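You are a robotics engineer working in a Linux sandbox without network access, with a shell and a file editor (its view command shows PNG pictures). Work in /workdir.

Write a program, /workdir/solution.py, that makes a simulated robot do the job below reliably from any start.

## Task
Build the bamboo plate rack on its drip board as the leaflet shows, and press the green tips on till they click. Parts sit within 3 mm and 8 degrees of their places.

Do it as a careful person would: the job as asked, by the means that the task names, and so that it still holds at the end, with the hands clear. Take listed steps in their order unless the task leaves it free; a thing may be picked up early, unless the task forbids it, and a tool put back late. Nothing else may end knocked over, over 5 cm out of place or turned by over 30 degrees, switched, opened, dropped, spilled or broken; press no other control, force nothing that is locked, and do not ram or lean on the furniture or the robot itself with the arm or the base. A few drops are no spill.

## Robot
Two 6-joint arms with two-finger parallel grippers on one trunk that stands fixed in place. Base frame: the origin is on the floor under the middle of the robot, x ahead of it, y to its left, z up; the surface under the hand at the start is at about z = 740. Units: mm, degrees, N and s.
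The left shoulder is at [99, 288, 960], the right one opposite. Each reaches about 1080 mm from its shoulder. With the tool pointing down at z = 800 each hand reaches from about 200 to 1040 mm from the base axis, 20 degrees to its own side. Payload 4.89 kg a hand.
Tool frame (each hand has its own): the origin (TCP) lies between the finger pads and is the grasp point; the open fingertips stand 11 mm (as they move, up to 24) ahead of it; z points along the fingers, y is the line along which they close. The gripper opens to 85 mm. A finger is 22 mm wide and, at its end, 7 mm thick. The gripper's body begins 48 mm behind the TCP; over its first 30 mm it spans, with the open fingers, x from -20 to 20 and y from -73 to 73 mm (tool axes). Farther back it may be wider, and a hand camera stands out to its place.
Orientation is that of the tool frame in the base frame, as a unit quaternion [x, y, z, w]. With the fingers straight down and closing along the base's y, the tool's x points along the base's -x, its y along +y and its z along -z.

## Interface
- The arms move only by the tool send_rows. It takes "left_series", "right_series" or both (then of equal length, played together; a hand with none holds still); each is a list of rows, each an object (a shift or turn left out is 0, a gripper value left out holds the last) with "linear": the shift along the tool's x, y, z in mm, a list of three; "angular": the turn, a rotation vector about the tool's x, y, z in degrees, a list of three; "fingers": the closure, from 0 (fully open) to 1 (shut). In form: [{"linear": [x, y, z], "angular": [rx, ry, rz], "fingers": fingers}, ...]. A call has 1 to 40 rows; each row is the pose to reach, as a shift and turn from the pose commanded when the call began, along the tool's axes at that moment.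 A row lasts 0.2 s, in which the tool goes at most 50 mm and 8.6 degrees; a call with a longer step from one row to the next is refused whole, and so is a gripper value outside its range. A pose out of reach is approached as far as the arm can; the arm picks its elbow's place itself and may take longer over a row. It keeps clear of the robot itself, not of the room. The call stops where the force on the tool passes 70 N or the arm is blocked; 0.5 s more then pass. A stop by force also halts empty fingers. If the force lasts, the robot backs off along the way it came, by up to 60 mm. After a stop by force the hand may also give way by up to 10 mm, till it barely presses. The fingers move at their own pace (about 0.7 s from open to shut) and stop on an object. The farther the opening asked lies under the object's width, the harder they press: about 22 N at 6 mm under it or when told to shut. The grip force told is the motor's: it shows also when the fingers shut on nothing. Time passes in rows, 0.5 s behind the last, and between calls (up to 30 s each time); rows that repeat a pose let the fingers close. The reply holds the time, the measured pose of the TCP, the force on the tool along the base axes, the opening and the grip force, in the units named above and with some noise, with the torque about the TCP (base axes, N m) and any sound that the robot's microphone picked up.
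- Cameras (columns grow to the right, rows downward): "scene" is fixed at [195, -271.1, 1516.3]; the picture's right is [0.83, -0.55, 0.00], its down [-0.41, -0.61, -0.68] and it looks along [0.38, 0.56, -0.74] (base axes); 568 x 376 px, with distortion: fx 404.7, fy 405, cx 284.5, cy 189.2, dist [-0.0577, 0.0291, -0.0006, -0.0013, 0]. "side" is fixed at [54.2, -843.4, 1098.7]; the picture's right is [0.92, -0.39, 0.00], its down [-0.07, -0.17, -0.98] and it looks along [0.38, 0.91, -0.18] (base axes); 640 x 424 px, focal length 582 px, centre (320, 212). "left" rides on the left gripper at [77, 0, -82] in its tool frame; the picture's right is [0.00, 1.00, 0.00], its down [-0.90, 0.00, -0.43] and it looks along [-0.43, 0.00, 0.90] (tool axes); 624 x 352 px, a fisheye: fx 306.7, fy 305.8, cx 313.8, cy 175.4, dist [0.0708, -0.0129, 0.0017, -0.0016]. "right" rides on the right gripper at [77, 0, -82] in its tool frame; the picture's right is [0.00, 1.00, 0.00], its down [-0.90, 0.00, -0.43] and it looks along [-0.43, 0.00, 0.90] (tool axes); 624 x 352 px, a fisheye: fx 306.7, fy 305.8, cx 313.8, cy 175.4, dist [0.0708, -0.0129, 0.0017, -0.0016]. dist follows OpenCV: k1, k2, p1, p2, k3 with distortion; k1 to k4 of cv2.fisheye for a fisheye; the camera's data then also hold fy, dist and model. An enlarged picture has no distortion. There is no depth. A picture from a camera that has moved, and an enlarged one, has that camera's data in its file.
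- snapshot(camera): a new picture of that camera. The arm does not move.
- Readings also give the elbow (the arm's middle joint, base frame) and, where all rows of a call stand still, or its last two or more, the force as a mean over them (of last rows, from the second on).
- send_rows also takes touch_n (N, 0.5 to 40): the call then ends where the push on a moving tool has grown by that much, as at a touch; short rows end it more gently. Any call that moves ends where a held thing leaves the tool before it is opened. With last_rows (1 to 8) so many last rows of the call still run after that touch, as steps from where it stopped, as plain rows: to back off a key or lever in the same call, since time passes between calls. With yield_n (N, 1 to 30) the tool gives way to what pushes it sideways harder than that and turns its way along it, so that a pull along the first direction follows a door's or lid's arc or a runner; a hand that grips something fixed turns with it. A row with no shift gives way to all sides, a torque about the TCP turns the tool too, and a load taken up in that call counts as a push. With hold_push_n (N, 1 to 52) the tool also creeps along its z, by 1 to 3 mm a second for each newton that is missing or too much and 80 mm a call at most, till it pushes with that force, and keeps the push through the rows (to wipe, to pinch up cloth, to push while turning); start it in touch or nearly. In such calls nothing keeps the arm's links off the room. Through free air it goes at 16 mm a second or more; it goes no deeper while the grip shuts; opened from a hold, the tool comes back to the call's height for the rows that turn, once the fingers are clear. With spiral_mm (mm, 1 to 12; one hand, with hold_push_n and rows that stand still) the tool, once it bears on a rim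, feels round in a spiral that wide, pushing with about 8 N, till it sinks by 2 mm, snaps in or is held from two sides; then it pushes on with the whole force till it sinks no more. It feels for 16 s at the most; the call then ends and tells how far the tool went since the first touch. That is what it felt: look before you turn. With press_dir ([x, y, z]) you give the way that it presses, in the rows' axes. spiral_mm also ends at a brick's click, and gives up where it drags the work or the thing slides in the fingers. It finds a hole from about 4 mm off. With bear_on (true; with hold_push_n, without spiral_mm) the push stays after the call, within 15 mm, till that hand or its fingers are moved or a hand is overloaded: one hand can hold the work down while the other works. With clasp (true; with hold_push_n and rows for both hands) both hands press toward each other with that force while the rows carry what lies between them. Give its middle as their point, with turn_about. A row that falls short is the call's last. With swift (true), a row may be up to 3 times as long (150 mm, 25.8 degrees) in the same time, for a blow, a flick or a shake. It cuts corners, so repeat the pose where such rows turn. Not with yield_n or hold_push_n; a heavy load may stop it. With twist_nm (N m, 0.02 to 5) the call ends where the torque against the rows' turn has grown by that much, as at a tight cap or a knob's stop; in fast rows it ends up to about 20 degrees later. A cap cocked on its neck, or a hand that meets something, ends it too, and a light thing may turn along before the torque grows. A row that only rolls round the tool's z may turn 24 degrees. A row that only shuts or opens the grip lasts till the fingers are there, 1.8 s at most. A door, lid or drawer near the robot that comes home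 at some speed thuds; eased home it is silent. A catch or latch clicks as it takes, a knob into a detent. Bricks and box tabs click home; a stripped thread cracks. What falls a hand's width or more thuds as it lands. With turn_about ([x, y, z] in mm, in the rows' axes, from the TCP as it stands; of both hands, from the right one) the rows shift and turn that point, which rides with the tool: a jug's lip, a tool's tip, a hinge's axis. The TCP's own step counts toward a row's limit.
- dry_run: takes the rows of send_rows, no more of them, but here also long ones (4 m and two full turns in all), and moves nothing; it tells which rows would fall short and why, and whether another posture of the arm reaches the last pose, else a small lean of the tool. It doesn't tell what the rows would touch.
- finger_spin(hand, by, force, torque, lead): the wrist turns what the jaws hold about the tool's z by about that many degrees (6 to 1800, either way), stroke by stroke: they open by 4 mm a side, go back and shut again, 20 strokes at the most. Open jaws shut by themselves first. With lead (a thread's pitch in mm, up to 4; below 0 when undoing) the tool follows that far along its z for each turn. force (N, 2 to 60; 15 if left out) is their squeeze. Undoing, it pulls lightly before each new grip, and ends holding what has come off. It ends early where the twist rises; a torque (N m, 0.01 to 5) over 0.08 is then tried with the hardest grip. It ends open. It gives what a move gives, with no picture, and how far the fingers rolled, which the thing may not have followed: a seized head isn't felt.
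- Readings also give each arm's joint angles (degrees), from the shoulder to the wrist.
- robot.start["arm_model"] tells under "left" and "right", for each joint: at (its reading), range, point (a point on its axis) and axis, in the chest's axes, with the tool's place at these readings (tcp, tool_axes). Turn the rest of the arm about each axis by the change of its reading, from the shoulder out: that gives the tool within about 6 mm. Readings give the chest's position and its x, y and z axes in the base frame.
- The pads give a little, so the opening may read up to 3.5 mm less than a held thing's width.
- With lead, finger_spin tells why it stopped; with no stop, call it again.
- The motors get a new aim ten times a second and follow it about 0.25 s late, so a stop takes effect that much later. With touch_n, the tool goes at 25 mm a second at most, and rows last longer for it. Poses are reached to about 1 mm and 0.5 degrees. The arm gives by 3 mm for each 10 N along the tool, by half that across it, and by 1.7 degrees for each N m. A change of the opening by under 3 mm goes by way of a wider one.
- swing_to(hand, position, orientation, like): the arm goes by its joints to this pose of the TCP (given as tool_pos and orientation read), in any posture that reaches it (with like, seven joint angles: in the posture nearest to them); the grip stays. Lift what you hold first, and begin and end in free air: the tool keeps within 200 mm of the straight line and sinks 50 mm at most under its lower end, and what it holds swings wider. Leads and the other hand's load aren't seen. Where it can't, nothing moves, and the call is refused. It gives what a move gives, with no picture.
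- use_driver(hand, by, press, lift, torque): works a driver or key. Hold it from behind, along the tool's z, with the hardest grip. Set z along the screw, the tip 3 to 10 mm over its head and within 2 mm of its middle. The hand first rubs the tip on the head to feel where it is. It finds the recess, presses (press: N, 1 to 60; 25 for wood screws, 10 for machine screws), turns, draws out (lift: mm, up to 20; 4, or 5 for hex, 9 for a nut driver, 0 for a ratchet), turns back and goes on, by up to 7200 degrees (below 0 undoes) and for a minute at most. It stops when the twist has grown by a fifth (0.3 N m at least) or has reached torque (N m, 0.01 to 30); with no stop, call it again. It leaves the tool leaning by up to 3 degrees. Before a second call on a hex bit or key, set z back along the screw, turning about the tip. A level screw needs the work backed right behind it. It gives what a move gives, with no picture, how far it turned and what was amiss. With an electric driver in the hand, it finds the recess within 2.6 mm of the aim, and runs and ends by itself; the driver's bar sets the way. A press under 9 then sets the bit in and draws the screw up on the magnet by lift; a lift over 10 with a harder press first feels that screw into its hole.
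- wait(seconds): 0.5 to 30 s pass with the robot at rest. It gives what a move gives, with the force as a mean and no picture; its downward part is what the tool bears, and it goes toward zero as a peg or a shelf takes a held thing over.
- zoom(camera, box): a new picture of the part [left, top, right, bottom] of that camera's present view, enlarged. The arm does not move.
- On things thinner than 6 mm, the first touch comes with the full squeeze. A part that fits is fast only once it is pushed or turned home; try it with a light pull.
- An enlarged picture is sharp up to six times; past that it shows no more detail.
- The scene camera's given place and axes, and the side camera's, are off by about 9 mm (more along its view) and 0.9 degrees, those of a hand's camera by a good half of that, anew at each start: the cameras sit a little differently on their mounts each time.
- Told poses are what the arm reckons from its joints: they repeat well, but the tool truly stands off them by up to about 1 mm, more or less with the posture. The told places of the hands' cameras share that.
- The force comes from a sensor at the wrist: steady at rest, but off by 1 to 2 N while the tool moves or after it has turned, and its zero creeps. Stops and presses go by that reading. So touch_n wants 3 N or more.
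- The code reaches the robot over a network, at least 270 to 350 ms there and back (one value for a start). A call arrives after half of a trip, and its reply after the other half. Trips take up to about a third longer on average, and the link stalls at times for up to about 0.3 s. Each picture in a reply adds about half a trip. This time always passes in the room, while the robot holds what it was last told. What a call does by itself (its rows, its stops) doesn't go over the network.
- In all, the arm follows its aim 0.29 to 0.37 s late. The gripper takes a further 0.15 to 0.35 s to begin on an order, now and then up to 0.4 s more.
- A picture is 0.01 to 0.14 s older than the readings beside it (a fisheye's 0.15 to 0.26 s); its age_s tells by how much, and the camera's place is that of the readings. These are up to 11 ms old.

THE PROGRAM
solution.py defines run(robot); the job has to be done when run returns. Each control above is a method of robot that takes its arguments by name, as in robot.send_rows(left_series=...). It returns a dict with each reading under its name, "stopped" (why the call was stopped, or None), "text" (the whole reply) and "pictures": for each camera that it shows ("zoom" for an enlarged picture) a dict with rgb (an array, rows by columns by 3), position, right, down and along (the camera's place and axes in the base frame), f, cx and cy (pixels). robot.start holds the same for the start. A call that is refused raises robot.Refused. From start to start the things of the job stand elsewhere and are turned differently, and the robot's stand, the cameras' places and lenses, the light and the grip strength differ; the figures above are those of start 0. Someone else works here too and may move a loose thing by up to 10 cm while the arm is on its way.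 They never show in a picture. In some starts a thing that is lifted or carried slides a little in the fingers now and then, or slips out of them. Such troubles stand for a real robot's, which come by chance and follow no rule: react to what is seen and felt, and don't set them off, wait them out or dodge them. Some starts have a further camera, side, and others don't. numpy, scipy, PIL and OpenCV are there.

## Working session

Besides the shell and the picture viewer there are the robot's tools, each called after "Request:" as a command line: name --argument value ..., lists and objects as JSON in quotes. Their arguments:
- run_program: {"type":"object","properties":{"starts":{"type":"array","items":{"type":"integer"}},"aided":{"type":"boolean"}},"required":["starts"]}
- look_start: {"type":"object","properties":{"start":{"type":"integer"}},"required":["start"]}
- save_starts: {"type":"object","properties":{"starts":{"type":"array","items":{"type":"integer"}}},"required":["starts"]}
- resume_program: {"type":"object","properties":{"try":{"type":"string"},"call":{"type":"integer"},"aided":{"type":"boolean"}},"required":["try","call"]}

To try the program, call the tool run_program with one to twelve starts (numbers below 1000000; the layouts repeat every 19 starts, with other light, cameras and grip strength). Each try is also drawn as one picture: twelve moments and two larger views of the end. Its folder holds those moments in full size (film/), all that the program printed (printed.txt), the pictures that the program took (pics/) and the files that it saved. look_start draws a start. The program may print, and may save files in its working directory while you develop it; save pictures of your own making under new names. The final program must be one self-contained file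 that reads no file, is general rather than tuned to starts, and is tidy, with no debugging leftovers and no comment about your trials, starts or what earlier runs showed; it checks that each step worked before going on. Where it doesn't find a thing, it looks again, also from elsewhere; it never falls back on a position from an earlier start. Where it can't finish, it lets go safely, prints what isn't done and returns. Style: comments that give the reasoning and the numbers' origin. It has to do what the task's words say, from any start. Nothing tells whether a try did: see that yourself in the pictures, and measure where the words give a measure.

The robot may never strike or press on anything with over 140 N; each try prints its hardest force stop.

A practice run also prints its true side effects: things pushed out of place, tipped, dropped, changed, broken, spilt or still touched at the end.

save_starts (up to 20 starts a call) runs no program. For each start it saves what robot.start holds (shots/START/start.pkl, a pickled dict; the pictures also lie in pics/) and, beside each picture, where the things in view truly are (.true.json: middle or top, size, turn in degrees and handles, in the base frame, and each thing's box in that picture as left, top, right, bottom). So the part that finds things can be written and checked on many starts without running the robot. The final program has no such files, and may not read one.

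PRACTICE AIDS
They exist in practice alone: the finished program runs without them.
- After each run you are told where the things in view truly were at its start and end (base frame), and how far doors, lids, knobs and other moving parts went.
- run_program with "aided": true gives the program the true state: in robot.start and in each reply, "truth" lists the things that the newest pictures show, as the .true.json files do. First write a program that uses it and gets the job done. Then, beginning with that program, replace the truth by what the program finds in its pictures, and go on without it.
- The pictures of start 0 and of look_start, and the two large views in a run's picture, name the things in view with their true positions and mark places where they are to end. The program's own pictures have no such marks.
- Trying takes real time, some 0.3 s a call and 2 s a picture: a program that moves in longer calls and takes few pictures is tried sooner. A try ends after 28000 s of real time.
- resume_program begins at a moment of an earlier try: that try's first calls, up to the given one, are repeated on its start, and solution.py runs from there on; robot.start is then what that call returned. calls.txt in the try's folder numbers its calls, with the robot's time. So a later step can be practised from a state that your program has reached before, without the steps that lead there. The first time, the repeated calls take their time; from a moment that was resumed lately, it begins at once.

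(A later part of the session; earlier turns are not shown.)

```bash
cd /workdir && cat src/e_build.py
```

```text
# ---------------------------------------------------------------- gripping

# Where the pads may hold a part: a point and the closing axis in the part's frame, the width there,
# how much wider the fingers come, and how far under the point they may reach.
Hold = collections.namedtuple('Hold', 'point axis width spare depth cost')
# tool is the hand's pose in the part's frame; turn spins a round part to suit the hand.
Grasp = collections.namedtuple('Grasp', 'tool turn width opening cost firm')
MAKESHIFT = 30         # a hold of this cost only serves to bring a part to a better place
AMPLE = 8.0            # room to spare beyond this is no better
GRACE = 1.5            # no part lies or is held quite as planned; that may use up so much of the margins


def round_holds(body):
    # The cost of each height: best is a grip with the whole length of the pads.
    width, spare, depth, costs = {'short peg': (12, 12, 16, {54: 0, 63: 7, 45: 20}),
                                  'tall peg': (12, 12, 13, {92: 0, 104: 7, 70: 20}),
                                  'tip': (17, 14, 7, {8: 0}),
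                                  'spoon pot': (56, 18, 16, {66: 0, 45: 20, 20: MAKESHIFT})}[body.name]
    up, length = body.at[2, :3], body.shape.z[-1]
    lying = abs(up[2]) < 0.9
    if lying and body.name in TENON:
        costs |= {z: MAKESHIFT + abs(z - length / 2) / 8
                  for z in np.arange(TENON[body.name] + 6, length - 9, 10) + 0.5}
    axes = [unit(np.cross(Z, up))] if lying else [carry(spin(Z, a), X) for a in range(0, 180, 15)]
    holds = []
    for (z, cost), axis in itertools.product(costs.items(), axes):
        holds += [Hold(z * Z, axis, width, spare, depth, cost),
                  Hold(z * Z, axis, width, 6, depth, cost + 8)]
        # Close beside something the hand has to lean sideways, and grips only just under the waist.
        holds += [Hold(z * Z, carry(spin(Z, roll), axis), width, 5, 1 + width / 10,
                       2 * MAKESHIFT + cost + abs(roll)) for roll in (-15, -8, 0, 8, 15) if lying]
    if lying and length <= OPEN - 5:       # from end to end
        holds.append(Hold(length / 2 * Z, Z, length, 5, depth, MAKESHIFT + 10))
    if lying and body.name == 'tip':       # askew, it turns in the closing fingers
        holds += [Hold(8 * Z, carry(spin(up, a), Z), 19, 10, depth, 2 * MAKESHIFT)
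                  for a in range(15, 180, 15) if a != 90]
    return holds


def beam_holds(body):
    half, _, top = body.shape.bounds[1]
    holds = []
    for x in (0, -20, 20, half - 10, 10 - half, *((-50, 50) if body.name == 'long rail' else ())):
        cost = abs(x) / 2 if abs(x) <= 20 else MAKESHIFT + abs(x) / 4
        holds += [Hold((x, 0, 10), Y, 18, spare, 8, cost + more) for spare, more in ((20, 0), (9, 8))]
        holds.append(Hold((x, 0, top / 2), Z, top, 14, 8, MAKESHIFT + cost))
        # Along the wall the hand has to lean sideways; the beam then rolls a little in the grip.
        holds += [Hold((x, 0, 10), carry(spin(X, roll), axis), 21, 10, 1, 2 * MAKESHIFT + cost + abs(roll))
                  for axis in (Y, Z) for roll in (-20, -10, 10, 20)]
    if body.name == 'cross bar' and body.at[2, 2] > 0.9:
        # Lengthwise, with the fingers in the notches: the hand can then lean away from the wall.
        holds.append(Hold((0, 0, 16), X, 65.4, 6, 4.5, 10))
        holds += [Hold((x, 0, 16), X, 13.7, 6, 4.5, MAKESHIFT + 20) for x in (-58.15, 58.15)]
    return holds


def grasps_of(body):
    """All ways to grip a part as it lies."""
    grasps = []
    for hold in beam_holds(body) if body.name in HOLES else round_holds(body):
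        point, axis = carry(body.at, hold.point), body.at[:3, :3] @ hold.axis
        if abs(axis[2]) > 0.5:
            continue
        # The fingertips stay 2.5 mm above the part's underside, and so above what it lies on.
        below = np.arange(0, hold.depth + 2.6, 0.5)
        depth = below[body.distance(point - np.outer(below, Z)) < 0.1].max() - 2.5
        level = hold.axis if abs(body.at[2, 2]) >= 0.9 else np.cross(Z, body.at[2, :3])
        turn = spin(Z, 0 if body.name in HOLES else 90 - heading(level))
        for side, pitch in itertools.product((axis, -axis), (0, 10, 20, 30, 38, 45, 52, 60)):
            ahead = unit(np.cross(Z, side))
            frame = pose(point)
            frame[:3, :3] = np.c_[ahead, side, np.cross(ahead, side)]
            # A pad, 22 wide, leans on its lower corner; its cut at the point's level is centred.
            p = np.radians(max(pitch, 0.01))
            corner = (depth * np.tan(p) - min(depth / np.tan(p), 22 / np.cos(p) - depth * np.tan(p))) / 2
            # Drawn back, the other corner stays off what is beside a tip, and off the table when
            # a part is turned over.
            backs = (0, 10) if pitch == 45 else (0, 7) if pitch == 60 or body.name == 'tip' else (0,)
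            for sign, back in itertools.product((1, -1), backs):
                tool = (frame @ shift(sign * (corner - back), 0, depth) @ spin(Y, sign * pitch)
                        @ shift(sign * 11, 0, -fingertip(hold.width)))
                # Leaning one way brings the camera over the part, the other way down beside it.
                cost = hold.cost + pitch * (0.3 if sign > 0 else 0.45) + 2 * back
                grasps.append(Grasp(inv(body.at) @ tool, turn, hold.width, hold.width + hold.spare, cost,
                                    hold.cost < MAKESHIFT and not back))
    return grasps


# ---------------------------------------------------------------- building

class Seat(collections.namedtuple('Seat', 'name guides locate depth')):
    """A part's place: locate() gives its pose from those of the guides that it is set on, and it
    meets them depth mm above that."""

    def poses(self):
        """All the poses in which the part looks the same."""
        return [self.locate() @ spin(Z, a) for a in range(0, 360, 180 if self.name in HOLES else 15)]

    def filled(self):
        return part(self.name, self.locate())

    def holds(self, body, slack=2.0):
        off = inv(self.locate()) @ body.at
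        return (body.name == self.name and norm(off[:3, 3]) < slack
                and angle_between(off[:3, 2], Z) < 2.5 * slack
                and (body.name not in HOLES or abs(off[1, 0]) < slack / 70))


def bar_seat(pins):
    return Seat('cross bar', pins, lambda: pins[0].at @ shift(y=17) @ spin(Z, 90), 9)


def rail_seat(bars, x):
    def locate():
        a, b = (carry(bar.at, x * X) for bar in bars)
        return pose((a + b) / 2, heading(b - a) * Z)
    return Seat('long rail', bars, locate, 20)


def peg_seat(name, base, place):
    return Seat(name, [base], lambda: base.at @ place, TENON[name])


def peg_seats(rails):
    """Short pegs go in the three middle holes of each rail, tall ones at the corners."""
    return [peg_seat(name, rail, pose(hole - TENON[name] * Z))
            for name, holes in (('short peg', RAIL_HOLES[1:4]), ('tall peg', RAIL_HOLES[::4]))
            for rail in rails for hole in holes]


def tip_seats(bodies):
    return [Seat('tip', [peg], lambda peg=peg: pose(carry(peg.at, 120 * Z)), 8)
            for peg in named('tall peg', bodies)]


# How closely a part is aimed (mm, degrees) and how far aside it is tried after a miss. Chamfers
# lead pins and tenons in from 1.4 mm off and the ring has 0.6 mm to spare, a half-lap just 0.3 mm.
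AIMS = {'cross bar': (0.5, 0.4, 1.2), 'long rail': (0.25, 0.13, 0.4), 'short peg': (0.45, 9, 1),
        'tall peg': (0.45, 9, 1), 'tip': (0.45, 9, 1), 'spoon pot': (0.3, 9, 0.7)}


class GiveUp(Exception):
    """The job cannot be finished."""


class Builder(Worker):
    """Picks parts up and sets them into the rack."""

    def __init__(self, robot):
        super().__init__(robot)
        self.failed = []       # poses of the tool in which a grasp went wrong
        self.as_picked = None  # the tool's pose in the frame of the held part when it was gripped
        self.errands = []      # the tries that are left for the held part: its seat and a widening

    def room_for(self, tool, gap, grace=0.0):
        """Room to spare for the hand as it comes straight down to a pose; negative if none."""
        if angle_between(tool[:3, 2], -Z) > 62 + grace or self.planner.clearance(tool, gap) < -grace:
            return -1.0
        return min(AMPLE, *(self.planner.clearance(shift(z=up) @ tool, gap) + grace
                            for up in (7, 25, 50)))

    def room_at(self, body, grasp, grace=0.0):
        """Room to spare for a grasp of a part, which is not itself among the bodies."""
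        tool = body.at @ grasp.tool
        room = self.room_for(tool, grasp.opening, grace)
        hand = carry(tool, hand_skin(round(grasp.opening))[:, :3])
        return -1.0 if room < 0 or body.distance(hand).min() < 1 else room

    def within_reach(self, body, gone=(), added=(), room=0.0):
        """Whether a part could be gripped if some bodies were gone and others were there."""
        with self.supposing([body, *gone], added):
            return any(self.room_at(body, grasp) > room for grasp in grasps_of(body))

    def wrist_travel(self, start, goal):
        postures = [self.planner.linkage.posture(tool) for tool in (start, goal)]
        return abs(postures[0][0] - postures[1][0]) / 40 if all(postures) else 10.0

    def best_place(self, places, grasp, start):
        """Of the poses in which a part may be put, the best for this grasp, and its merit."""
        best, places = (None, -np.inf), [at @ grasp.turn for at in places]
        for cost, k in sorted((self.wrist_travel(start, at @ grasp.tool), k) for k, at in enumerate(places)):
            if AMPLE - cost <= best[1]:
                break
            room = self.room_for(places[k] @ grasp.tool, grasp.opening, GRACE if self.held else 0.0)
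            if room >= 0 and room - cost > best[1]:
                best = places[k], room - cost
        return best

    def spare_places(self, name):
        """Lists of poses at the clearest spot of the table, those nearest to upright first."""
        spots = carry(self.mat, list(itertools.product(range(-270, -40, 15), range(-200, 130, 15), [12])))
        room = np.min([body.distance(spots, 115.0) for body in self.bodies[1:]], axis=0)
        spot = spots[np.argmax(room - norm(spots - carry(self.mat, (-130, 0, 0)), axis=1) / 20)]
        for rank in resting_poses(name):
            places = []
            for rest in rank:
                # A quarter turn from upright, it has to be gripped aslant from its top to be righted.
                slant = 30 if name in TENON else 45
                onward = [grasp for grasp in grasps_of(part(name, rest)) if grasp.firm and (
                    abs(rest[2, 0]) < 0.99 or abs(angle_between(grasp.tool[:3, 2], -Z) - slant) < 0.1)]
                for turn in range(0, 360, 20):
                    body = part(name, pose((*spot[:2], self.table), turn * Z) @ rest)
                    if (all(other.distance(body.skin).min() > 8 for other in self.bodies[1:])
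                            and any(self.room_for(body.at @ grasp.tool, grasp.opening) >= 0 for grasp in onward)):
                        places.append(body.at)
            yield places

    def plan(self, body, seated):
        """A grasp and where it takes the part: to one of the seated poses (None) if any grasp can,
        else to a spare place, where it lies clear or better turned. None if it cannot be gripped."""
        def cost(grasp):
            tool = body.at @ grasp.tool
            failures = sum(norm(tool[:3, 3] - failed[:3, 3]) < 8 and norm(turn_of(tool @ inv(failed))) < 25
                           for failed in self.failed)
            return grasp.cost + self.wrist_travel(self.arm.aim, tool) + 15 * failures

        @functools.cache
        def room_at_part(k):
            return self.room_at(body, grasps[k])

        grasps = grasps_of(body)
        if body.name in HOLES and body.at[2, 2] < 0.9:     # those of an upright beam may fit it too
            grasps += grasps_of(part(body.name, np.eye(4)))
        ranking = sorted((cost(grasp), k) for k, grasp in enumerate(grasps))
        with self.supposing(gone=[body]):
            for places in filter(None, itertools.chain([seated], self.spare_places(body.name))):
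                best, most = None, -np.inf
                for price, k in ranking:
                    if 2 * AMPLE - price < most + 3:
                        break
                    if ((grasps[k].firm or places is not seated)
                            and room_at_part(k) >= max(0, most + 2 + price - AMPLE)):
                        place, merit = self.best_place(places, grasps[k], body.at @ grasps[k].tool)
                        if merit + room_at_part(k) - price > most:
                            best, most = (grasps[k], place), merit + room_at_part(k) - price
                if best:
                    return best[0], None if places is seated else best[1]
        return None

    @contextlib.contextmanager
    def supposing(self, gone=(), added=()):
        """For a while, plans as if some bodies were gone and others were there."""
        present = list(self.bodies)
        self.bodies[:] = [body for body in (*present, *added) if body not in gone]
        try:
            yield
        finally:
            self.bodies[:] = present

    def ways_out(self, body, angles):
        """Yields the shifts, shortest first, that take a part past all else to where it can be
        gripped with room to spare."""
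        # Only what stands beside the part is in its way, not what it lies on.
        waist = body.skin[body.skin[:, 2] > body.middle[2] - 1]
        room = [min(3, other.distance(waist).min() - 0.5) for other in self.bodies]
        ways = [carry(spin(Z, angle), X) for angle in angles]
        for far in range(6, 170, 6):
            ways = [way for way in ways if all(other.distance(waist + far * way).min() > least
                                               for other, least in zip(self.bodies, room))]
            for way in ways if far % 18 == 0 else ():
                moved = part(body.name, pose(far * way) @ body.at)
                if self.in_work_area(moved.middle) and self.within_reach(moved, room=6):
                    yield far * way

    def plan_stroke(self, body):
        """The pose of the shut fingers behind a part or on it, their stroke and the part's shift."""
        rolls = body.name not in HOLES and abs(body.at[2, 2]) < 0.9
        axis, skin = unit(body.at[:3, 2 if rolls else 0] * (1, 1, 0)), body.skin
        angles = np.arange(0, 360, 90 if rolls or body.name in HOLES else 30)
        for way in self.ways_out(body, heading(axis) + angles):
            ahead = unit(way)
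            rear = skin[skin @ ahead < (skin @ ahead).min() + 8]
            behind = body.middle + (((rear - body.middle) @ ahead).min() - 15) * ahead
            behind[2] = rear[:, 2].min() + 4
            # A beam is high and flat enough to be pushed with just a corner of the fingers.
< truncated lines 278-367 >
...    return False
        self.held, self.grasp = body, self.grasp._replace(tool=inv(body.at) @ view.tool)
        return True

    def hover(self, seat, place):
        """A pose near the seat from which the camera sees past the held part to the guides."""
        wood = [body for body in self.bodies if body.name in WOODEN]
        best, most = None, -np.inf
        for up, x, y in itertools.product((20, 45, 130), (0, -30, -70), (0, -24, 24, -40, 40)):
            merit = 0.8 - up / 400 - np.hypot(x, y) / 250
            tool = place @ self.grasp.tool
            tool = shift(*(tool[:2, :2] @ (x, y)), seat.depth + up) @ tool
            if merit <= most or self.planner.clearance(tool, self.arm.gap, self.load()) < 3:
                continue
            eye, held = (tool @ self.mount)[:3, 3], part(seat.name, tool @ inv(self.grasp.tool))
            marks = np.vstack([guide.edges(eye)[:, :3] for guide in seat.guides])
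            marks = marks[part(seat.name, place).distance(marks) < 30]
            hand = Body('hand', hand_shape(self.arm.gap), tool)
            seen = in_sight(marks, eye, [hand, held, *set(self.bodies) - set(seat.guides)])
            merit -= max(0.8 - seen.mean(), 0)
            if seat.name in TENON:         # a peg's foot shows poorly with wood behind it
                foot = carry(held.at, np.vstack([circle(z * Z, 9, 12)[:, :3] for z in (0, 20)]))
                merit -= 0.5 * (1 - in_sight(foot + 140 * unit(foot - eye), eye, wood).mean())
            if merit > most:
                best, most = tool, merit
        if best is None:
            raise Mishap(f'there is no room over the place of the {seat.name}')
        return best

    def line_up(self, seat, group):
        """Measures the held part and its guides in one picture, so that the errors of the camera
        and the arm drop out; gives the tool's pose for the part at home."""
        place, _ = self.best_place(seat.poses(), self.grasp, self.arm.aim)
        if place is None:
            raise Mishap(f'the {seat.name} cannot be set in as it is held')
        turn = inv(seat.locate()) @ place
        self.go(self.hover(seat, place))
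        self.held.at = self.arm.aim @ inv(self.grasp.tool)
        foot = part(seat.name, place).skin
        view = self.look_over(np.vstack([foot[foot[:, 2] < place[2, 3] + 25], self.held.skin]), 20)
        if not (self.measure_held(view) or self.measure_held(self.look_over(self.held.skin, 60))):
            self.errands = []
            raise Mishap(f'the {seat.name} hangs askew in the fingers')
        merit = self.track(group, view, place)
        merit = min((self.refit(view, guide) for guide in seat.guides if guide.name in SHAPES
                     and Outline(view, [guide], self.others(guide)).usable), default=merit)
        if merit < 0.45:
            self.relocate(group)
            raise Mishap(f'the place of the {seat.name} was not where it had been')
        home = seat.locate() @ turn @ self.grasp.tool
        if self.room_for(home, self.grasp.opening, 2 * GRACE) < 0:
            raise Mishap(f'the {seat.name} has shifted in the fingers')
        return home

    def track(self, group, view, near):
        """The board and the block lie loose, so all that stands on them may have slid a little."""
        firm = [body for body in group if body.name in HOLES or body.name not in SHAPES]
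        frame, others, before = pose(near[:3, 3]), self.others(*firm), firm[0].at
        if Outline(view, firm, others).agreement() < 0.45:
            moves = grid_of_moves(frame, span(4, 0.7), span(4, 0.7), [0], [0], [0], span(1, 0.5))
            search([view], firm, others, moves, 0.7)
        merit = fit([view], firm, others, frame, (1, 1, 0, 0, 0, 0.2), 1.2)
        if merit < 0.45:
            move_bodies(firm, before @ inv(firm[0].at))
        move_bodies([body for body in group if body not in firm], firm[0].at @ inv(before))
        return merit

    def refit(self, view, body):
        """Fits a built-in part within its play: a peg can lean, the others can lie a little aside."""
        others, leans = self.others(body), body.name in TENON
        if Outline(view, [body], others).agreement() < 0.6:
            aside, lean = span(0 if leans else 3, 0.5), span(2.5 if leans else 0, 0.25)
            search([view], [body], others, grid_of_moves(body.at, aside, aside, [0], lean, lean, [0]), 0.5)
        play = (0.3, 0.3, 0, 1, 1, 0) if leans else (1, 1, 0, 0, 0, 0.2)
        return fit([view], [body], others, body.at, play, 1.2)

    def feel_home(self, seat, home, widening):
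        """Lowers the part until it bears. Stopped high, it stands on a rim, and is lifted and tried
        a little aside; rubbing it about would drag the loose board along."""
        arm = self.arm
        slack, twist_slack, step = AIMS[seat.name]
        above = shift(z=seat.depth + 3) @ home
        self.go(shift(z=8) @ above)
        # A single picture is least sure along the tool's x, so that way is tried first.
        level = spin(Z, yaw_and_lean(home)[0])
        for x, y in ((0, 0), (0, 0), (1, 0), (-1, 0), (0, 1), (0, -1), (2, 0), (-2, 0)):
            aside = widening * step * carry(level, (x, y, 0))
            arm.settle(pose(aside) @ above, inv(self.grasp.tool)[:3, 3], slack, twist_slack)
            touched = arm.slide(-(seat.depth + 10) * Z, 9, touch_n=7)
            short = arm.measured[2, 3] - home[2, 3]
            if seat.name == 'tip':
                for force in (12, 20):
                    if not arm.heard_snap and touched and short < 5.5 and self.holding():
                        arm.slide(-12 * Z, 6, touch_n=force)
                if arm.heard_snap:
                    return
            elif touched and abs(short) < 3 and self.holding():
                return
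            if not self.holding():
                raise Mishap(f'the {seat.name} slipped from the fingers')
            must(arm.slide((above[2, 3] - arm.aim[2, 3]) * Z, 60))
            if short < 5:      # no rim is as low as this: the part has slid in the fingers
                break
        raise Mishap(f'the {seat.name} did not go home')

    def set_in(self, seat, widening):
        groups = [self.rack] if seat.guides[0] in self.rack else [self.stock, self.loose]
        self.feel_home(seat, self.line_up(seat, groups[0]), widening)
        body = self.let_go(seat.locate(), groups)
        view = self.look_at(body)
        self.track(groups[0], view, body.at)
        if self.refit(view, body) < 0.35 and body.name != 'tip':       # a tip's snap is proof enough
            body.at = seat.locate()
            if self.refit(self.look_down(body.middle, 150), body) < 0.35:
                self.lose(body, f'the {body.name} does not show in its place')

    def let_go(self, at, groups):
        body, self.held = part(self.held.name, at), None
        self.arm.grip(self.grasp.opening)
        for group in (self.bodies, *groups):
            group.append(body)
        self.arm.slide(self.rise(body, self.arm.aim) * Z, 100)
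        return body

    def put_down(self, place):
        self.go(shift(z=40) @ place @ self.grasp.tool)
        if place[2, 2] < 0.9:
            # On an end or a round side it has to be set down truly level, or it topples or rolls.
            self.held.at = self.arm.aim @ inv(self.grasp.tool)
            planned = self.grasp
            self.measure_held(self.look_at(self.held))
            if self.room_for(place @ self.grasp.tool, planned.opening, 2 * GRACE) < 0:
                self.grasp = planned
            self.go(shift(z=40) @ place @ self.grasp.tool)
        self.arm.slide(-47 * Z, 12, touch_n=4)
        body = self.let_go(place, [])
        self.loose.insert(0, body)
        if 0.1 < abs(place[2, 2]) < 0.9:       # let go aslant, it falls over
            self.mislay(body)

    def put_aside(self):
        """Lays the held part on the table, whichever way up the grasp allows."""
        for places in self.spare_places(self.held.name):
            place, _ = self.best_place(places, self.grasp, self.arm.aim)
            if place is not None:
                return self.put_down(place)
        raise Mishap(f'there is no place to put the {self.held.name} down')

    def holding(self):
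        return self.held is not None and self.arm.gap > min(self.grasp.width - 5, 12)

    def recover(self, mishap):
        """Lifts the hand clear after a mishap, and takes note if the part has fallen."""
        print(f'Trying again: {mishap}')
        self.arm.wait()
        self.arm.aim = self.arm.measured
        if self.held and not self.holding():
            self.lost.append(part(self.held.name, self.arm.aim @ inv(self.grasp.tool)))
            self.held = None
        if self.planner.linkage.posture(shift(z=30) @ self.arm.aim):
            self.arm.slide(30 * Z, 60)

    def find_lost(self):
        while self.lost:
            body = self.lost.pop()
            self.hunt(body.name, [body.middle])

    def lift(self, body, seat):
        """Picks a part up for a seat. With no seat, or no grasp that suits it, the part is brought
        to a better place. False if it cannot be gripped."""
        plan = self.plan(body, seat.poses() if seat else [])
        if plan is None:
            return False
        grasp, place = plan
        self.errands = [(seat, widening) for widening in (1, 1.4, 1.8) if place is None]
        self.pick(body, grasp)
        if place is not None:
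            self.put_down(place)
        return True

    def spare_hole(self, name):
        """The seat in the block that is farthest from the pegs still there; None but for a peg."""
        seats = [peg_seat(name, self.stock[0], place) for kind, place in IN_BLOCK if kind == name]
        return max(seats, default=None, key=lambda seat: min(
            (norm((peg.at - seat.locate())[:2, 3]) for peg in self.stock[1:]), default=0))

    def make_way(self, body):
        """Takes away one of the parts that keep the hand from a part; False if that is of no use.
        A peg can be drawn out of the rack again until it has its tip, and waits in the block."""
        capped = [seat.guides[0] for seat in tip_seats(self.rack) if self.is_filled(seat)]
        gone = [other for other in self.loose + self.rack if other not in (body, *capped, *self.stock)
                and (other in self.loose or other.name in TENON)]
        if not self.within_reach(body, gone, room=3):
            return False
        for other in sorted(gone, key=lambda other: -norm(other.middle - body.middle)):
            if self.within_reach(body, set(gone) - {other}, room=3):
                gone.remove(other)
        return any(self.lift(other, self.spare_hole(other.name)) for other in gone)

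    def fetch(self, bodies, seat):
        """Picks up one of the parts, or does something toward that; False if nothing can be done."""
        return (any(self.lift(body, seat if body.name == seat.name else None) for body in bodies)
                or self.make_way(bodies[0]) or self.push_out(bodies[0]))

    def shut_in(self):
        """The loose parts that the pegs, once they all stand, would keep the hand from."""
        pegs = [seat.filled() for seat in peg_seats(named('long rail', self.rack))]
        pegs += [seat.filled() for seat in tip_seats(pegs)]
        return [body for body in self.loose if body not in self.stock
                and not self.within_reach(body, self.stock[1:], pegs, 3)]

    def is_filled(self, seat):
        return any(seat.holds(body, 15) for body in self.rack)

    def seats(self):
        """Yields the seats in the leaflet's order. Each rests on parts that come before it, so
        the list holds only up to the first empty one."""
        pins = named('pin', self.rack)
        yield from (bar_seat(pins[:2]), bar_seat(pins[2:]))
        # The far side first, so that the hand need not reach over what it has built.
        yield from sorted((rail_seat(named('cross bar', self.rack), x) for x in (-42, 42)),
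                          key=lambda seat: -seat.locate()[0, 3])
        yield from peg_seats(named('long rail', self.rack))
        yield from tip_seats(self.rack)
        ring, = named('ring', self.rack)
        yield Seat('spoon pot', [ring], lambda: ring.at, 9)

    def advance(self, seat):
        """Takes the next step toward filling a seat."""
        if self.held is None:
            self.find_lost()
            if not named(seat.name, self.loose):
                self.hunt(seat.name)
            bodies = named(seat.name, self.loose)
            if not bodies:
                raise GiveUp(f'no {seat.name} is to be found')
            # What went missing at its seat may turn out to be in it; a tip, though, has to click.
            if seat.holds(bodies[0]) and seat.name != 'tip':
                self.loose.remove(bodies[0])
                self.rack.append(bodies[0])
                return
            urgent = [] if seat.name in HOLES else self.shut_in()
            if not (any(self.fetch([body], seat) for body in urgent) or self.fetch(bodies, seat)):
                self.lose(bodies[0], f'the {seat.name} is out of the reach of the fingers')
        if self.held and self.errands:
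            self.set_in(*self.errands.pop(0))
        elif self.held:
            self.put_aside()       # this grasp has had its tries: the part is to be taken afresh

    def build(self):
        steps = collections.Counter()
        while seat := next(itertools.filterfalse(self.is_filled, self.seats()), None):
            steps[len(self.rack)] += 1
            if steps[len(self.rack)] > 20:
                raise GiveUp(f'a {seat.name} could not be set in')
            try:
                self.advance(seat)
            except Mishap as mishap:
                self.recover(mishap)

    def withdraw(self):
        """Lets go of what is still held, and takes the hand up and away from the work."""
        if self.held is not None:
            try:
                self.put_aside()
            except Mishap:
                self.arm.slide(-250 * Z, 25, touch_n=4)
                self.arm.grip(self.grasp.opening)
                self.held = None
                self.arm.slide(60 * Z)
        with contextlib.suppress(Mishap):
            self.go(pose((*AT_EASE, self.table + 330)) @ DOWN, OPEN)


def run(robot):
    # The right hand is not needed, and waits out of the left one's way.
    right = Arm(robot, 'right')
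    right.slide(np.array([450, -450, 1080]) - right.aim[:3, 3], 230)
    builder = Builder(robot)
    try:
        builder.get_bearings()
        builder.survey()
        builder.build()
    except (GiveUp, Mishap) as reason:
        print(f'Stopped: {reason}')
    builder.withdraw()
    built = collections.Counter(body.name for body in builder.rack)
    left = [f'{count - built[name]} x {name}' for name, count in COUNTS.items() if built[name] < count]
    print('Not set in: ' + ', '.join(left) if left else 'The rack is built.')
```

```bash
cd /workdir && sed -n 270,372p src/e_build.py
```

```text
        axis, skin = unit(body.at[:3, 2 if rolls else 0] * (1, 1, 0)), body.skin
        angles = np.arange(0, 360, 90 if rolls or body.name in HOLES else 30)
        for way in self.ways_out(body, heading(axis) + angles):
            ahead = unit(way)
            rear = skin[skin @ ahead < (skin @ ahead).min() + 8]
            behind = body.middle + (((rear - body.middle) @ ahead).min() - 15) * ahead
            behind[2] = rear[:, 2].min() + 4
            # A beam is high and flat enough to be pushed with just a corner of the fingers.
            ups, asides = ((0, 8), (0, -6, 6, -11, 11)) if body.name in HOLES else ((0,), (0, -6, 6))
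            touches = [(behind + aside * np.cross(Z, ahead) + up * Z, way + 8 * ahead, way)
                       for aside in asides for up in ups]
            if rolls and abs(axis @ ahead) < 0.1:
                # Rolled from above, it goes half as far as the hand, till it is out from under the tips.
                touches += [(body.middle + body.shape.r.max() * Z + lead * ahead, (26 - 2 * lead) * ahead,
                             (9 - lead) * ahead) for lead in (-5, 0, 4)]
            for (point, stroke, moved), pitch, turn in itertools.product(
                    touches, (0, -5, 5, -15, 15, -30, 30, -45, 45), (0, 180, 90, -90)):
                tool = (pose(point + 11 * abs(np.sin(np.radians(pitch))) * Z)
                        @ attitude(heading(way) + turn) @ spin(Y, pitch) @ shift(z=-fingertip(0)))
                if all(self.room_for(pose(k * stroke + 2 * Z) @ tool, 0) >= 0 for k in np.linspace(0, 1, 7)):
                    return tool, stroke, moved
        return None

    def push_out(self, body):
        """Where the hand has no room to grip a part, its fingertips push or roll it into the open;
        False if there is no room for that either."""
        with self.supposing(gone=[body]):
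            plan = self.plan_stroke(body)
        if plan is None:
            return False
        tool, stroke, way = plan
        rise = self.rise(body, tool)
        self.go(shift(z=rise) @ tool, 0)
        self.arm.slide(-(rise + 2) * Z, 12, touch_n=4)
        if self.arm.aim[2, 3] < tool[2, 3] + 4:
            self.arm.slide(stroke - 0.5 * Z, 20, rest=3, touch_n=10)
            body.at = pose(way) @ body.at
        self.arm.slide(15 * Z, 30)
        self.mislay(body)
        return True

    def pick(self, body, grasp):
        arm = self.arm
        tool = body.at @ grasp.tool
        # A last look from close by, for the part may have been moved since it was seen. So may the
        # block, and till then the fingers stay above its tall pegs.
        rise = self.rise(body, tool) + (28 if body in named('short peg', self.stock) else 0)
        self.go(shift(z=rise) @ tool, grasp.opening)
        before = body.at
        if not self.confirm(self.look_at(body), body):
            body.at = before
            if body in self.stock and self.relocate(self.stock) and norm((body.at - before)[:3, 3]) > 3:
                raise Mishap('the peg block has been moved')
            self.lose(body, f'the {body.name} is not where it was')
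        tool = body.at @ grasp.tool
        with self.supposing(gone=[body]):
            if self.room_at(body, grasp, GRACE) < 0:
                raise Mishap(f'the {body.name} needs another grasp')
        self.failed.append(tool)
        must(arm.play(self.planner.line(arm.aim, shift(z=rise - 14) @ tool, 100)))
        if arm.slide((14 - rise) * Z, 25, touch_n=5):
            if arm.measured[2, 3] > tool[2, 3] + 2.5:
                self.lose(body, f'the fingers met something at the {body.name}')
            arm.slide(2 * Z)
        arm.grip(0)
        if not -4 < arm.gap - grasp.width < (2.5 if grasp.firm else 6):
            arm.grip(grasp.opening)
            self.lose(body, f'the fingers missed the {body.name}')
        self.failed.pop()
        self.forget(body)
        # The closing fingers centre the part between them.
        off = carry(inv(tool), arm.measured[:3, 3])
        self.held, self.as_picked = body, grasp.tool @ shift(off[0], 0, off[2])
        self.grasp = grasp._replace(tool=self.as_picked)
        must(arm.slide(30 * Z, 60))

    @staticmethod
    def rise(body, tool):
        """How far the hand has to rise from a part till its fingertips are 25 mm above it."""
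        tips = carry(tool, 24 * Z)
        near = body.skin[norm((body.skin - tips)[:, :2], axis=1) < 45]
        return max(near[:, 2].max(initial=0) - tips[2], 15) + 25

    def confirm(self, view, body):
        """Fits a loose part anew; False if it is not within a few mm of where it was."""
        twist = 3 if body.name in HOLES or abs(body.at[2, 2]) < 0.9 else 0
        merit = fit_on_table(view, [body], self.others(body), 1.5, 4, twist)
        # A part that has fallen may lie higher or more tilted than it seemed from afar.
        if 0.3 < merit < 0.75 and angle_between(body.at[:3, 2], Z) > 0.1:
            merit = fit([view], [body], self.others(body), pose(body.middle, turn_of(body.at)),
                        millimetre_moves(body.shape), 1.5)
        return merit > 0.5

    def measure_held(self, view):
        """Finds how the held part sits in the fingers; False if it sits in no way that can be told."""
        body = part(self.held.name, view.tool @ inv(self.as_picked))
        if not fit_in_fingers(view, body, self.bodies):
            return False
        self.held, self.grasp = body, self.grasp._replace(tool=inv(body.at) @ view.tool)
        return True

    def hover(self, seat, place):
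        """A pose near the seat from which the camera sees past the held part to the guides."""
```

```bash
cd /workdir && cat src/d_job.py
```

```text
# ---------------------------------------------------------------- looking about

class Worker:
    """The left hand with its camera, and what it knows of the room."""

    def __init__(self, robot):
        self.robot = robot
        self.arm = Arm(robot, 'left')
        self.planner = Planner(robot.start)
        self.bodies = self.planner.bodies
        self.lens = robot.start['pictures']['left']
        # The camera as it is meant to sit on the hand, and as it is found to sit.
        self.nominal = shift(77, 0, -82) @ spin(Y, -25.56) @ spin(Z, 90)
        self.mount = self.nominal.copy()
        self.gains = np.ones(3)                    # undo the cast of the camera and the light
        self.table, self.mat = 740.0, None
        self.rack = []                             # the board and what is built on it
        self.stock = []                            # the peg block and the pegs still in it
        self.loose = []                            # all parts that are yet to be built in
        self.held, self.grasp = None, None         # the part in the fingers, and how it is held
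        self.lost = []                             # parts gone missing, as they were last known

    def load(self):
        return None if self.held is None else carry(inv(self.grasp.tool), self.held.shape.skin())

    def go(self, goal, gap=None):
        """Takes the hand to goal round all that is known, setting empty fingers on the way."""
        gap = None if self.held else gap
        widest = max(self.arm.gap, gap or 0)
        rows = self.planner.route(self.arm.aim, goal, widest, self.load())
        if rows is None:
            raise Mishap('there is no clear way for the hand')
        free = next((k for k, row in enumerate(rows) if self.planner.clearance(row, widest) > 0), len(rows))
        must(self.arm.play(rows + [goal], gap, free))
        if norm(self.arm.reading('tool_pos') - goal[:3, 3]) > 5:
            raise Mishap('the hand fell short of its goal')
        if gap is not None and abs(self.arm.gap - gap) > 2:
            self.arm.grip(gap)

    def zoom(self, box):
        # The picture is up to 0.26 s old, so the hand has to have been at rest for that long.
        self.arm.wait()
        picture = self.robot.zoom(camera='left', box=box)['pictures']['zoom']
        # The picture's axes are told more finely than the tool's; its place is told less truly.
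        tool = pose(self.arm.reading('tool_pos'))
        axes = np.array([picture[k] for k in ('right', 'down', 'along')]).T
        tool[:3, :3] = Rotation.from_matrix(axes).as_matrix() @ self.nominal[:3, :3].T
        return View(picture, self.gains, tool, self.arm.gap, self.mount)

    def look(self, point, radius):
        """An enlarged picture of a ball round a point, from where the hand is."""
        local = carry(inv(self.arm.measured @ self.mount), point)
        off_axis = np.radians(angle_between(local, Z))
        bent = off_axis * np.polyval([*self.lens['dist'][::-1], 1], off_axis ** 2)
        middle = (self.lens['cx'], self.lens['cy']) + self.lens['f'] * bent * unit(local[:2])
        half = max(self.lens['f'] * np.arctan(radius / norm(local)), 55)     # six times at most
        size = np.array(self.lens['rgb'].shape[1::-1])
        middle = np.clip(middle, 0, size)
        corners = np.clip([middle - half, middle + half], 0, size)
        return self.zoom([int(v) for v in corners.ravel()])

    def look_over(self, points, margin):
        """An enlarged picture that takes in the points, with margin mm round them."""
        eye = (self.arm.measured @ self.mount)[:3, 3]
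        rays, far = unit(points - eye), norm(points - eye, axis=1).mean()
        middle = unit(rays.min(0) + rays.max(0))
        return self.look(eye + far * middle, far * np.tan(np.arccos((rays @ middle).min())) + margin)

    def look_at(self, body):
        return self.look_over(body.skin, 15)

    def vantage(self, points, height=130.0, like=None, own=()):
        """A clear pose of the open hand, with the TCP about height over the points, from which
        they are seen steeply. Poses turned like the given one come first."""
        target = points.mean(0)
        yaw, lean = yaw_and_lean(self.arm.aim if like is None else like)
        leans = [lean, 0 * Z] + [carry(spin(Z, a), size * X)
                                 for size in (18, 32) for a in range(0, 360, 45)]
        options = []
        for turn, tip, aside in itertools.product(range(-150, 181, 30), leans, (0, -70, 70)):
            tool = pose(target) @ attitude(yaw + turn, tip) @ shift(-15, aside, -height)
            slant = angle_between((tool @ self.mount)[:3, 3] - target, Z)
            options.append((abs(turn) / 6 + max(slant, 20) + norm(tip - lean) / 5 + norm(tip) / 4,
                            tool))
        best, most = None, 0.3
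        for _, tool in sorted(options, key=lambda option: option[0]):
            if self.planner.clearance(tool, OPEN, self.load()) > 4:
                share = in_sight(points, (tool @ self.mount)[:3, 3],
                                 [b for b in self.bodies if b not in own]
                                 + [Body('hand', hand_shape(OPEN), tool)]).mean()
                if share > most:
                    best, most = tool, share
                if share > 0.85:
                    break
        if best is None:
            raise Mishap('no clear view')
        return best

    def others(self, *bodies):
        return [body for body in [*self.bodies, self.held] if body and body not in bodies]

    def overview(self, place):
        """A wide view from a place, by which the colours are balanced."""
        self.go(pose(place) @ DOWN, OPEN)
        view = self.zoom([60, 0, 564, 300])
        colour = np.median(view.rgb[surfaces(view)['table']], axis=0) + 4
        gains = TABLE_COLOUR * colour[1] / colour
        self.gains *= gains
        view.rgb *= gains
        return view

    def map_room(self, view):
        """Finds the mat, the leaflet and the table's edges in a wide view; False if it cannot."""
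        masks = surfaces(view)
        at, contrast = find_slab(view, masks['mat'] | masks['white'], self.table, (348, 598, 0),
                                 span(12, 1.5), lambda p: norm((p - view.eye)[..., :2], axis=-1) < 330)
        if contrast < 0.25:
            return False
        mat = Body('mat', MAT, at)
        fit_on_table(view, [mat], [], reach=12)
        at, contrast = find_slab(
            view, masks['white'], self.table, (24, 428, 2), heading(mat.at[:3, 0]) + span(16, 2),
            lambda p: (abs(carry(inv(mat.at), p) - (210, 0, 0)) < 150).all(-1), open_end=True)
        if contrast < 0.4:
            return False
        leaflet = Body('leaflet', LEAFLET, at @ shift(-12) @ LEAFLET_LEAN)
        fit_on_table(view, [leaflet], [], reach=6)
        # The side wall rises where the strip of bare table beside the mat ends.
        ys = np.arange(305.0, 700, 2)
        strip = view.project(carry(mat.at, np.stack(np.meshgrid(span(170, 10), ys, [0]), -1)[:, :, 0]))
        bare = sample(masks['table'].astype(np.float32), strip).mean(1)
        wall = ys[np.argmax(bare < 0.3)] if (bare < 0.3).any() else ys[-1]
        room = Boxes([(-450, 400, -1500, wall, -60, -1.5),        # the table
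                      (-1500, 600, wall, wall + 300, -60, 1200),  # the side wall
                      (390, 700, -1500, 1000, -60, 1200),         # the wall behind the table
                      (-175, 175, -1000, -440, 0, 102),           # the things on the next mat,
                      (-128, 128, -440, -346, 0, 102),            # its row of jars
                      (175, 390, -1000, -400, 0, 270)])           # and its leaflet
        self.mat = mat.at
        self.bodies[:] = [Body('room', room, mat.at), leaflet]
        return True

    def in_work_area(self, point):
        """Leaves out the leaflet's drawings and what belongs to the next job."""
        x, y, _ = carry(inv(self.mat), point)
        u, v, _ = carry(LEAFLET_LEAN @ inv(self.bodies[1].at), point)
        return -450 < x < 390 and y > -420 and not (u > 10 and abs(v) < 212)

    def detect(self, view):
        found = find_beams(view, self.table) + find_green(view, self.table)
        return [body for body in found if self.in_work_area(body.middle)
                and view.shows(body.middle[None], self.bodies[:2]).all()]

    def sweep(self, turn=0):
        """Views from above that together cover the work area, beside the leaflet too."""
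        for x, y, yaw in ((-20, 0, 0), (-230, 170, 0), (-230, -170, 0), (-40, -290, -30),
                          (150, -290, -30), (130, 0, 0), (0, 230, 40), (230, 270, 30)):
            like = self.mat @ attitude(yaw + turn)
            point = carry(self.mat, (x, y, 30))
            try:
                self.go(self.vantage(point[None], 240, like, self.bodies[2:]), OPEN)
            except Mishap:
                continue
            yield self.look(point, 210)

    def calibrate(self, first, target):
        """Finds how the camera sits on the hand, and the table's height, from the beams' holes:
        seen from near and far, with the hand turned and tipped, they must stay in their places."""
        views = [first]
        for yaw, pitch, aside, height in ((100, 0, 0, 130), (50, -22, 70, 240), (0, 0, 0, 100),
                                          (-30, 22, -80, 220), (-80, -22, 0, 140), (-130, 0, 70, 220)):
            tools = [pose(target - back * Y) @ attitude(yaw) @ spin(Y, pitch) @ shift(20, aside, -height - up)
                     for back in (0, 50, 100) for up in (0, 50, 100)]
            # Nothing on the table is known yet; the tallest part stands 132 mm high.
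            tools = [tool for tool in tools if tool[2, 3] > self.table + 170
                     and self.planner.clearance(tool, OPEN) > 10]
            if tools:
                self.go(tools[0], OPEN)
                views.append(self.look(target, 125))
        beams, sightings = [], []
        for view in views:
            # As yet the camera may be 2 cm off along its view, which makes the beams seem higher.
            for seen in max((find_beams(view, self.table + up) for up in span(18, 6)), key=len):
                pixels = hole_pixels(view, seen)
                seen.at[:3, 3] = view.on_level(view.project(seen.at[:3, 3]), self.table)
                if self.in_work_area(seen.middle) and view.shows(seen.middle[None], self.bodies[:2]).all():
                    same = [k for k, beam in enumerate(beams)
                            if beam.name == seen.name and norm(beam.middle - seen.middle) < 40]
                    if not same:
                        beams.append(seen)
                    k = same[0] if same else len(beams) - 1
                    order = 1 if seen.at[:3, 0] @ beams[k].at[:3, 0] > 0 else -1
                    sightings.append((view, k, pixels[::order]))
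        if len({view for view, _, _ in sightings}) < 5:
            return False

        def misses(v):
            self.mount[:] = self.nominal @ pose(v[:3], v[3:6])
            holes = [carry(beam.at @ pose((x, y, v[6]), turn * Z), HOLES[beam.name])
                     for beam, (x, y, turn) in zip(beams, v[7:].reshape(-1, 3))]
            sway = v[-3 * len(views):].reshape(-1, 3)      # the arm's own error in each posture
            # The last terms hold things near their told places. Like 0.3 px count: 5 mm and
            # 0.5 degrees of the camera, 0.75 mm of the table and 0.2 mm of sway.
            return np.nan_to_num(np.concatenate(
                [(view.project(holes[k] + sway[views.index(view)]) - pixels).ravel()
                 for view, k, pixels in sightings]
                + [0.06 * v[:3], 0.6 * v[3:6], 0.4 * v[6:7], 1.5 * sway.ravel()]))

        solution = least_squares(misses, np.zeros(7 + 3 * len(beams) + 3 * len(views))).x
        if misses(solution).std() > 0.8:
            self.mount[:] = self.nominal
            return False
        self.table += solution[6]
        return True

    def get_bearings(self):
        """Maps the room, calibrates the camera and finds the board and the peg block."""
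        for place in ((680, 230, 1190), (600, 130, 1230), (560, 280, 1230)):
            wide = self.overview(place)
            if not self.map_room(wide):
                continue
            for view in itertools.chain([wide], self.sweep()):
                beams = [b for b in self.detect(view) if b.name == 'long rail']
                if beams and self.calibrate(view, min(beams, key=lambda b: norm(
                        b.middle - carry(self.mat, (-120, -50, 0)))).middle):
                    break
            else:
                continue
            wide = self.overview(place)
            if self.map_room(wide) and self.find_board(wide) and self.find_block(wide):
                self.note(self.detect(wide))
                return
        raise Mishap('the work place was not recognised')

    def find_board(self, wide):
        at, contrast = find_slab(wide, surfaces(wide)['white'], self.table, (276, 150, BOARD_TOP),
                                 range(0, 180, 3),
                                 lambda p: (abs(carry(inv(self.mat), p)) < (200, 300, 50)).all(-1))
        if contrast < 0.4:
            return False
        self.go(pose(at[:3, 3]) @ attitude(wrap(2 * heading(at[:3, 1])) / 2) @ shift(-45, 0, -215), OPEN)
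        view = self.look(at[:3, 3], 165)
        board = Body('board', BOARD, at)
        if fit_on_table(view, [board], [], reach=8) < 0.5:
            return False
        self.rack = max((board_set(board.at @ spin(Z, turn)) for turn in (0, 180)),
                        key=lambda bodies: Outline(view, bodies[1:]).agreement())
        self.bodies += self.rack
        return True

    def find_block(self, wide):
        at, contrast = find_slab(wide, surfaces(wide)['block'], self.table, (206, 72, 24),
                                 range(0, 180, 3),
                                 lambda p: (abs(carry(inv(self.mat), p)) < (400, 330, 50)).all(-1))
        if contrast < 0.3:
            return False
        self.go(self.vantage(carry(at, [(0, 0, 90)]), 160, attitude(-90)), OPEN)
        view = self.look(carry(at, (0, 0, 70)), 150)
        options = [block_set(at @ spin(Z, turn)) for turn in (0, 180)]
        merits = [fit_on_table(view, bodies, [], roam=8, twist=4) for bodies in options]
        if max(merits) < 0.6:
            return False
        self.stock = options[np.argmax(merits)]
        self.bodies += self.stock
        self.loose += self.stock[1:]
        return True

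    def note(self, found):
        """Adds newly seen loose parts to what is known."""
        for body in found:
            known = [b for b in self.loose + self.rack
                     if b.name == body.name and norm(b.middle - body.middle) < 16]
            if not known:
                self.loose.append(body)
                self.bodies.append(body)
            elif known[0] in self.loose:
                known[0].at = body.at

    def missing(self):
        return [name for name, count in COUNTS.items()
                if sum(body.name == name for body in self.loose + self.rack) < count]

    def survey(self):
        """Finds the parts as they are laid out: upright on the table."""
        views = self.sweep()
        while self.missing() and (view := next(views, None)):
            self.note(self.detect(view))

    def forget(self, body):
        for group in (self.loose, self.stock, self.rack, self.bodies):
            if body in group:
                group.remove(body)

    def mislay(self, body):
        """Notes that a part has to be looked for again."""
        self.forget(body)
        self.lost.append(body)

    def lose(self, body, why):
        self.mislay(body)
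        raise Mishap(why)

    def look_down(self, point, radius, like=None):
        point = np.r_[point[:2], self.table + 20]
        self.go(self.vantage(point[None], 0.4 * radius + 140, like, self.bodies[2:]), OPEN)
        return self.look(point, radius)

    def relocate(self, group):
        """Finds the rack or the peg block again, which may have been moved by up to 10 cm."""
        view = self.look_down(group[0].middle, 250)
        before = group[0].at
        for roam, twist in ((4, 2), (110, 24)):
            if fit_on_table(view, group, self.others(*group), 2, roam, twist) > 0.5:
                return True
            move_bodies(group, before @ inv(group[0].at))
        return False

    def examine(self, name, spot):
        """Looks from three sides at what may be a missing part, and takes it up if it is."""
        traces, first = [], yaw_and_lean(self.arm.aim)[0]
        for yaw in sorted((-100, 10, 120), key=lambda yaw: yaw * (10 - first)):
            with contextlib.suppress(Mishap):
                self.go(self.vantage(spot[None], 170, attitude(yaw), self.bodies[2:]), OPEN)
                view = self.look(spot, np.ptp(SHAPES[name].bounds, axis=0).max() / 2 + 45)
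                traces.append(Traces(view, name, self.bodies))
        body = recognise(traces, spot, self.table, self.bodies) if len(traces) > 1 else None
        if body is not None:
            self.loose.insert(0, body)
            self.bodies.append(body)
        return body is not None

    def hunt(self, name, near=()):
        """Searches for a part that may lie any way up: first near the given points, then all over."""
        spots = []
        tops = [carry(peg.at, 130 * Z) for peg in self.rack if (name, peg.name) == ('tip', 'tall peg')]
        for view in itertools.chain((self.look_down(point, 190) for point in near),
                                    self.sweep(), self.sweep(-70)):
            for spot in Traces(view, name, self.bodies).spots(self.table + 15):
                # A tip that shows in line with the top of a tall peg has come down on it.
                spot = next((top for top in tops if angle_between(top - view.eye, spot - view.eye) < 3), spot)
                if not self.in_work_area(spot):
                    continue
                spots.append(spot)
                # A spot that has been examined twice in vain is left alone.
                if (norm(spots - spot, axis=1) < 25).sum() <= 2 and self.examine(name, spot):
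                    return
```

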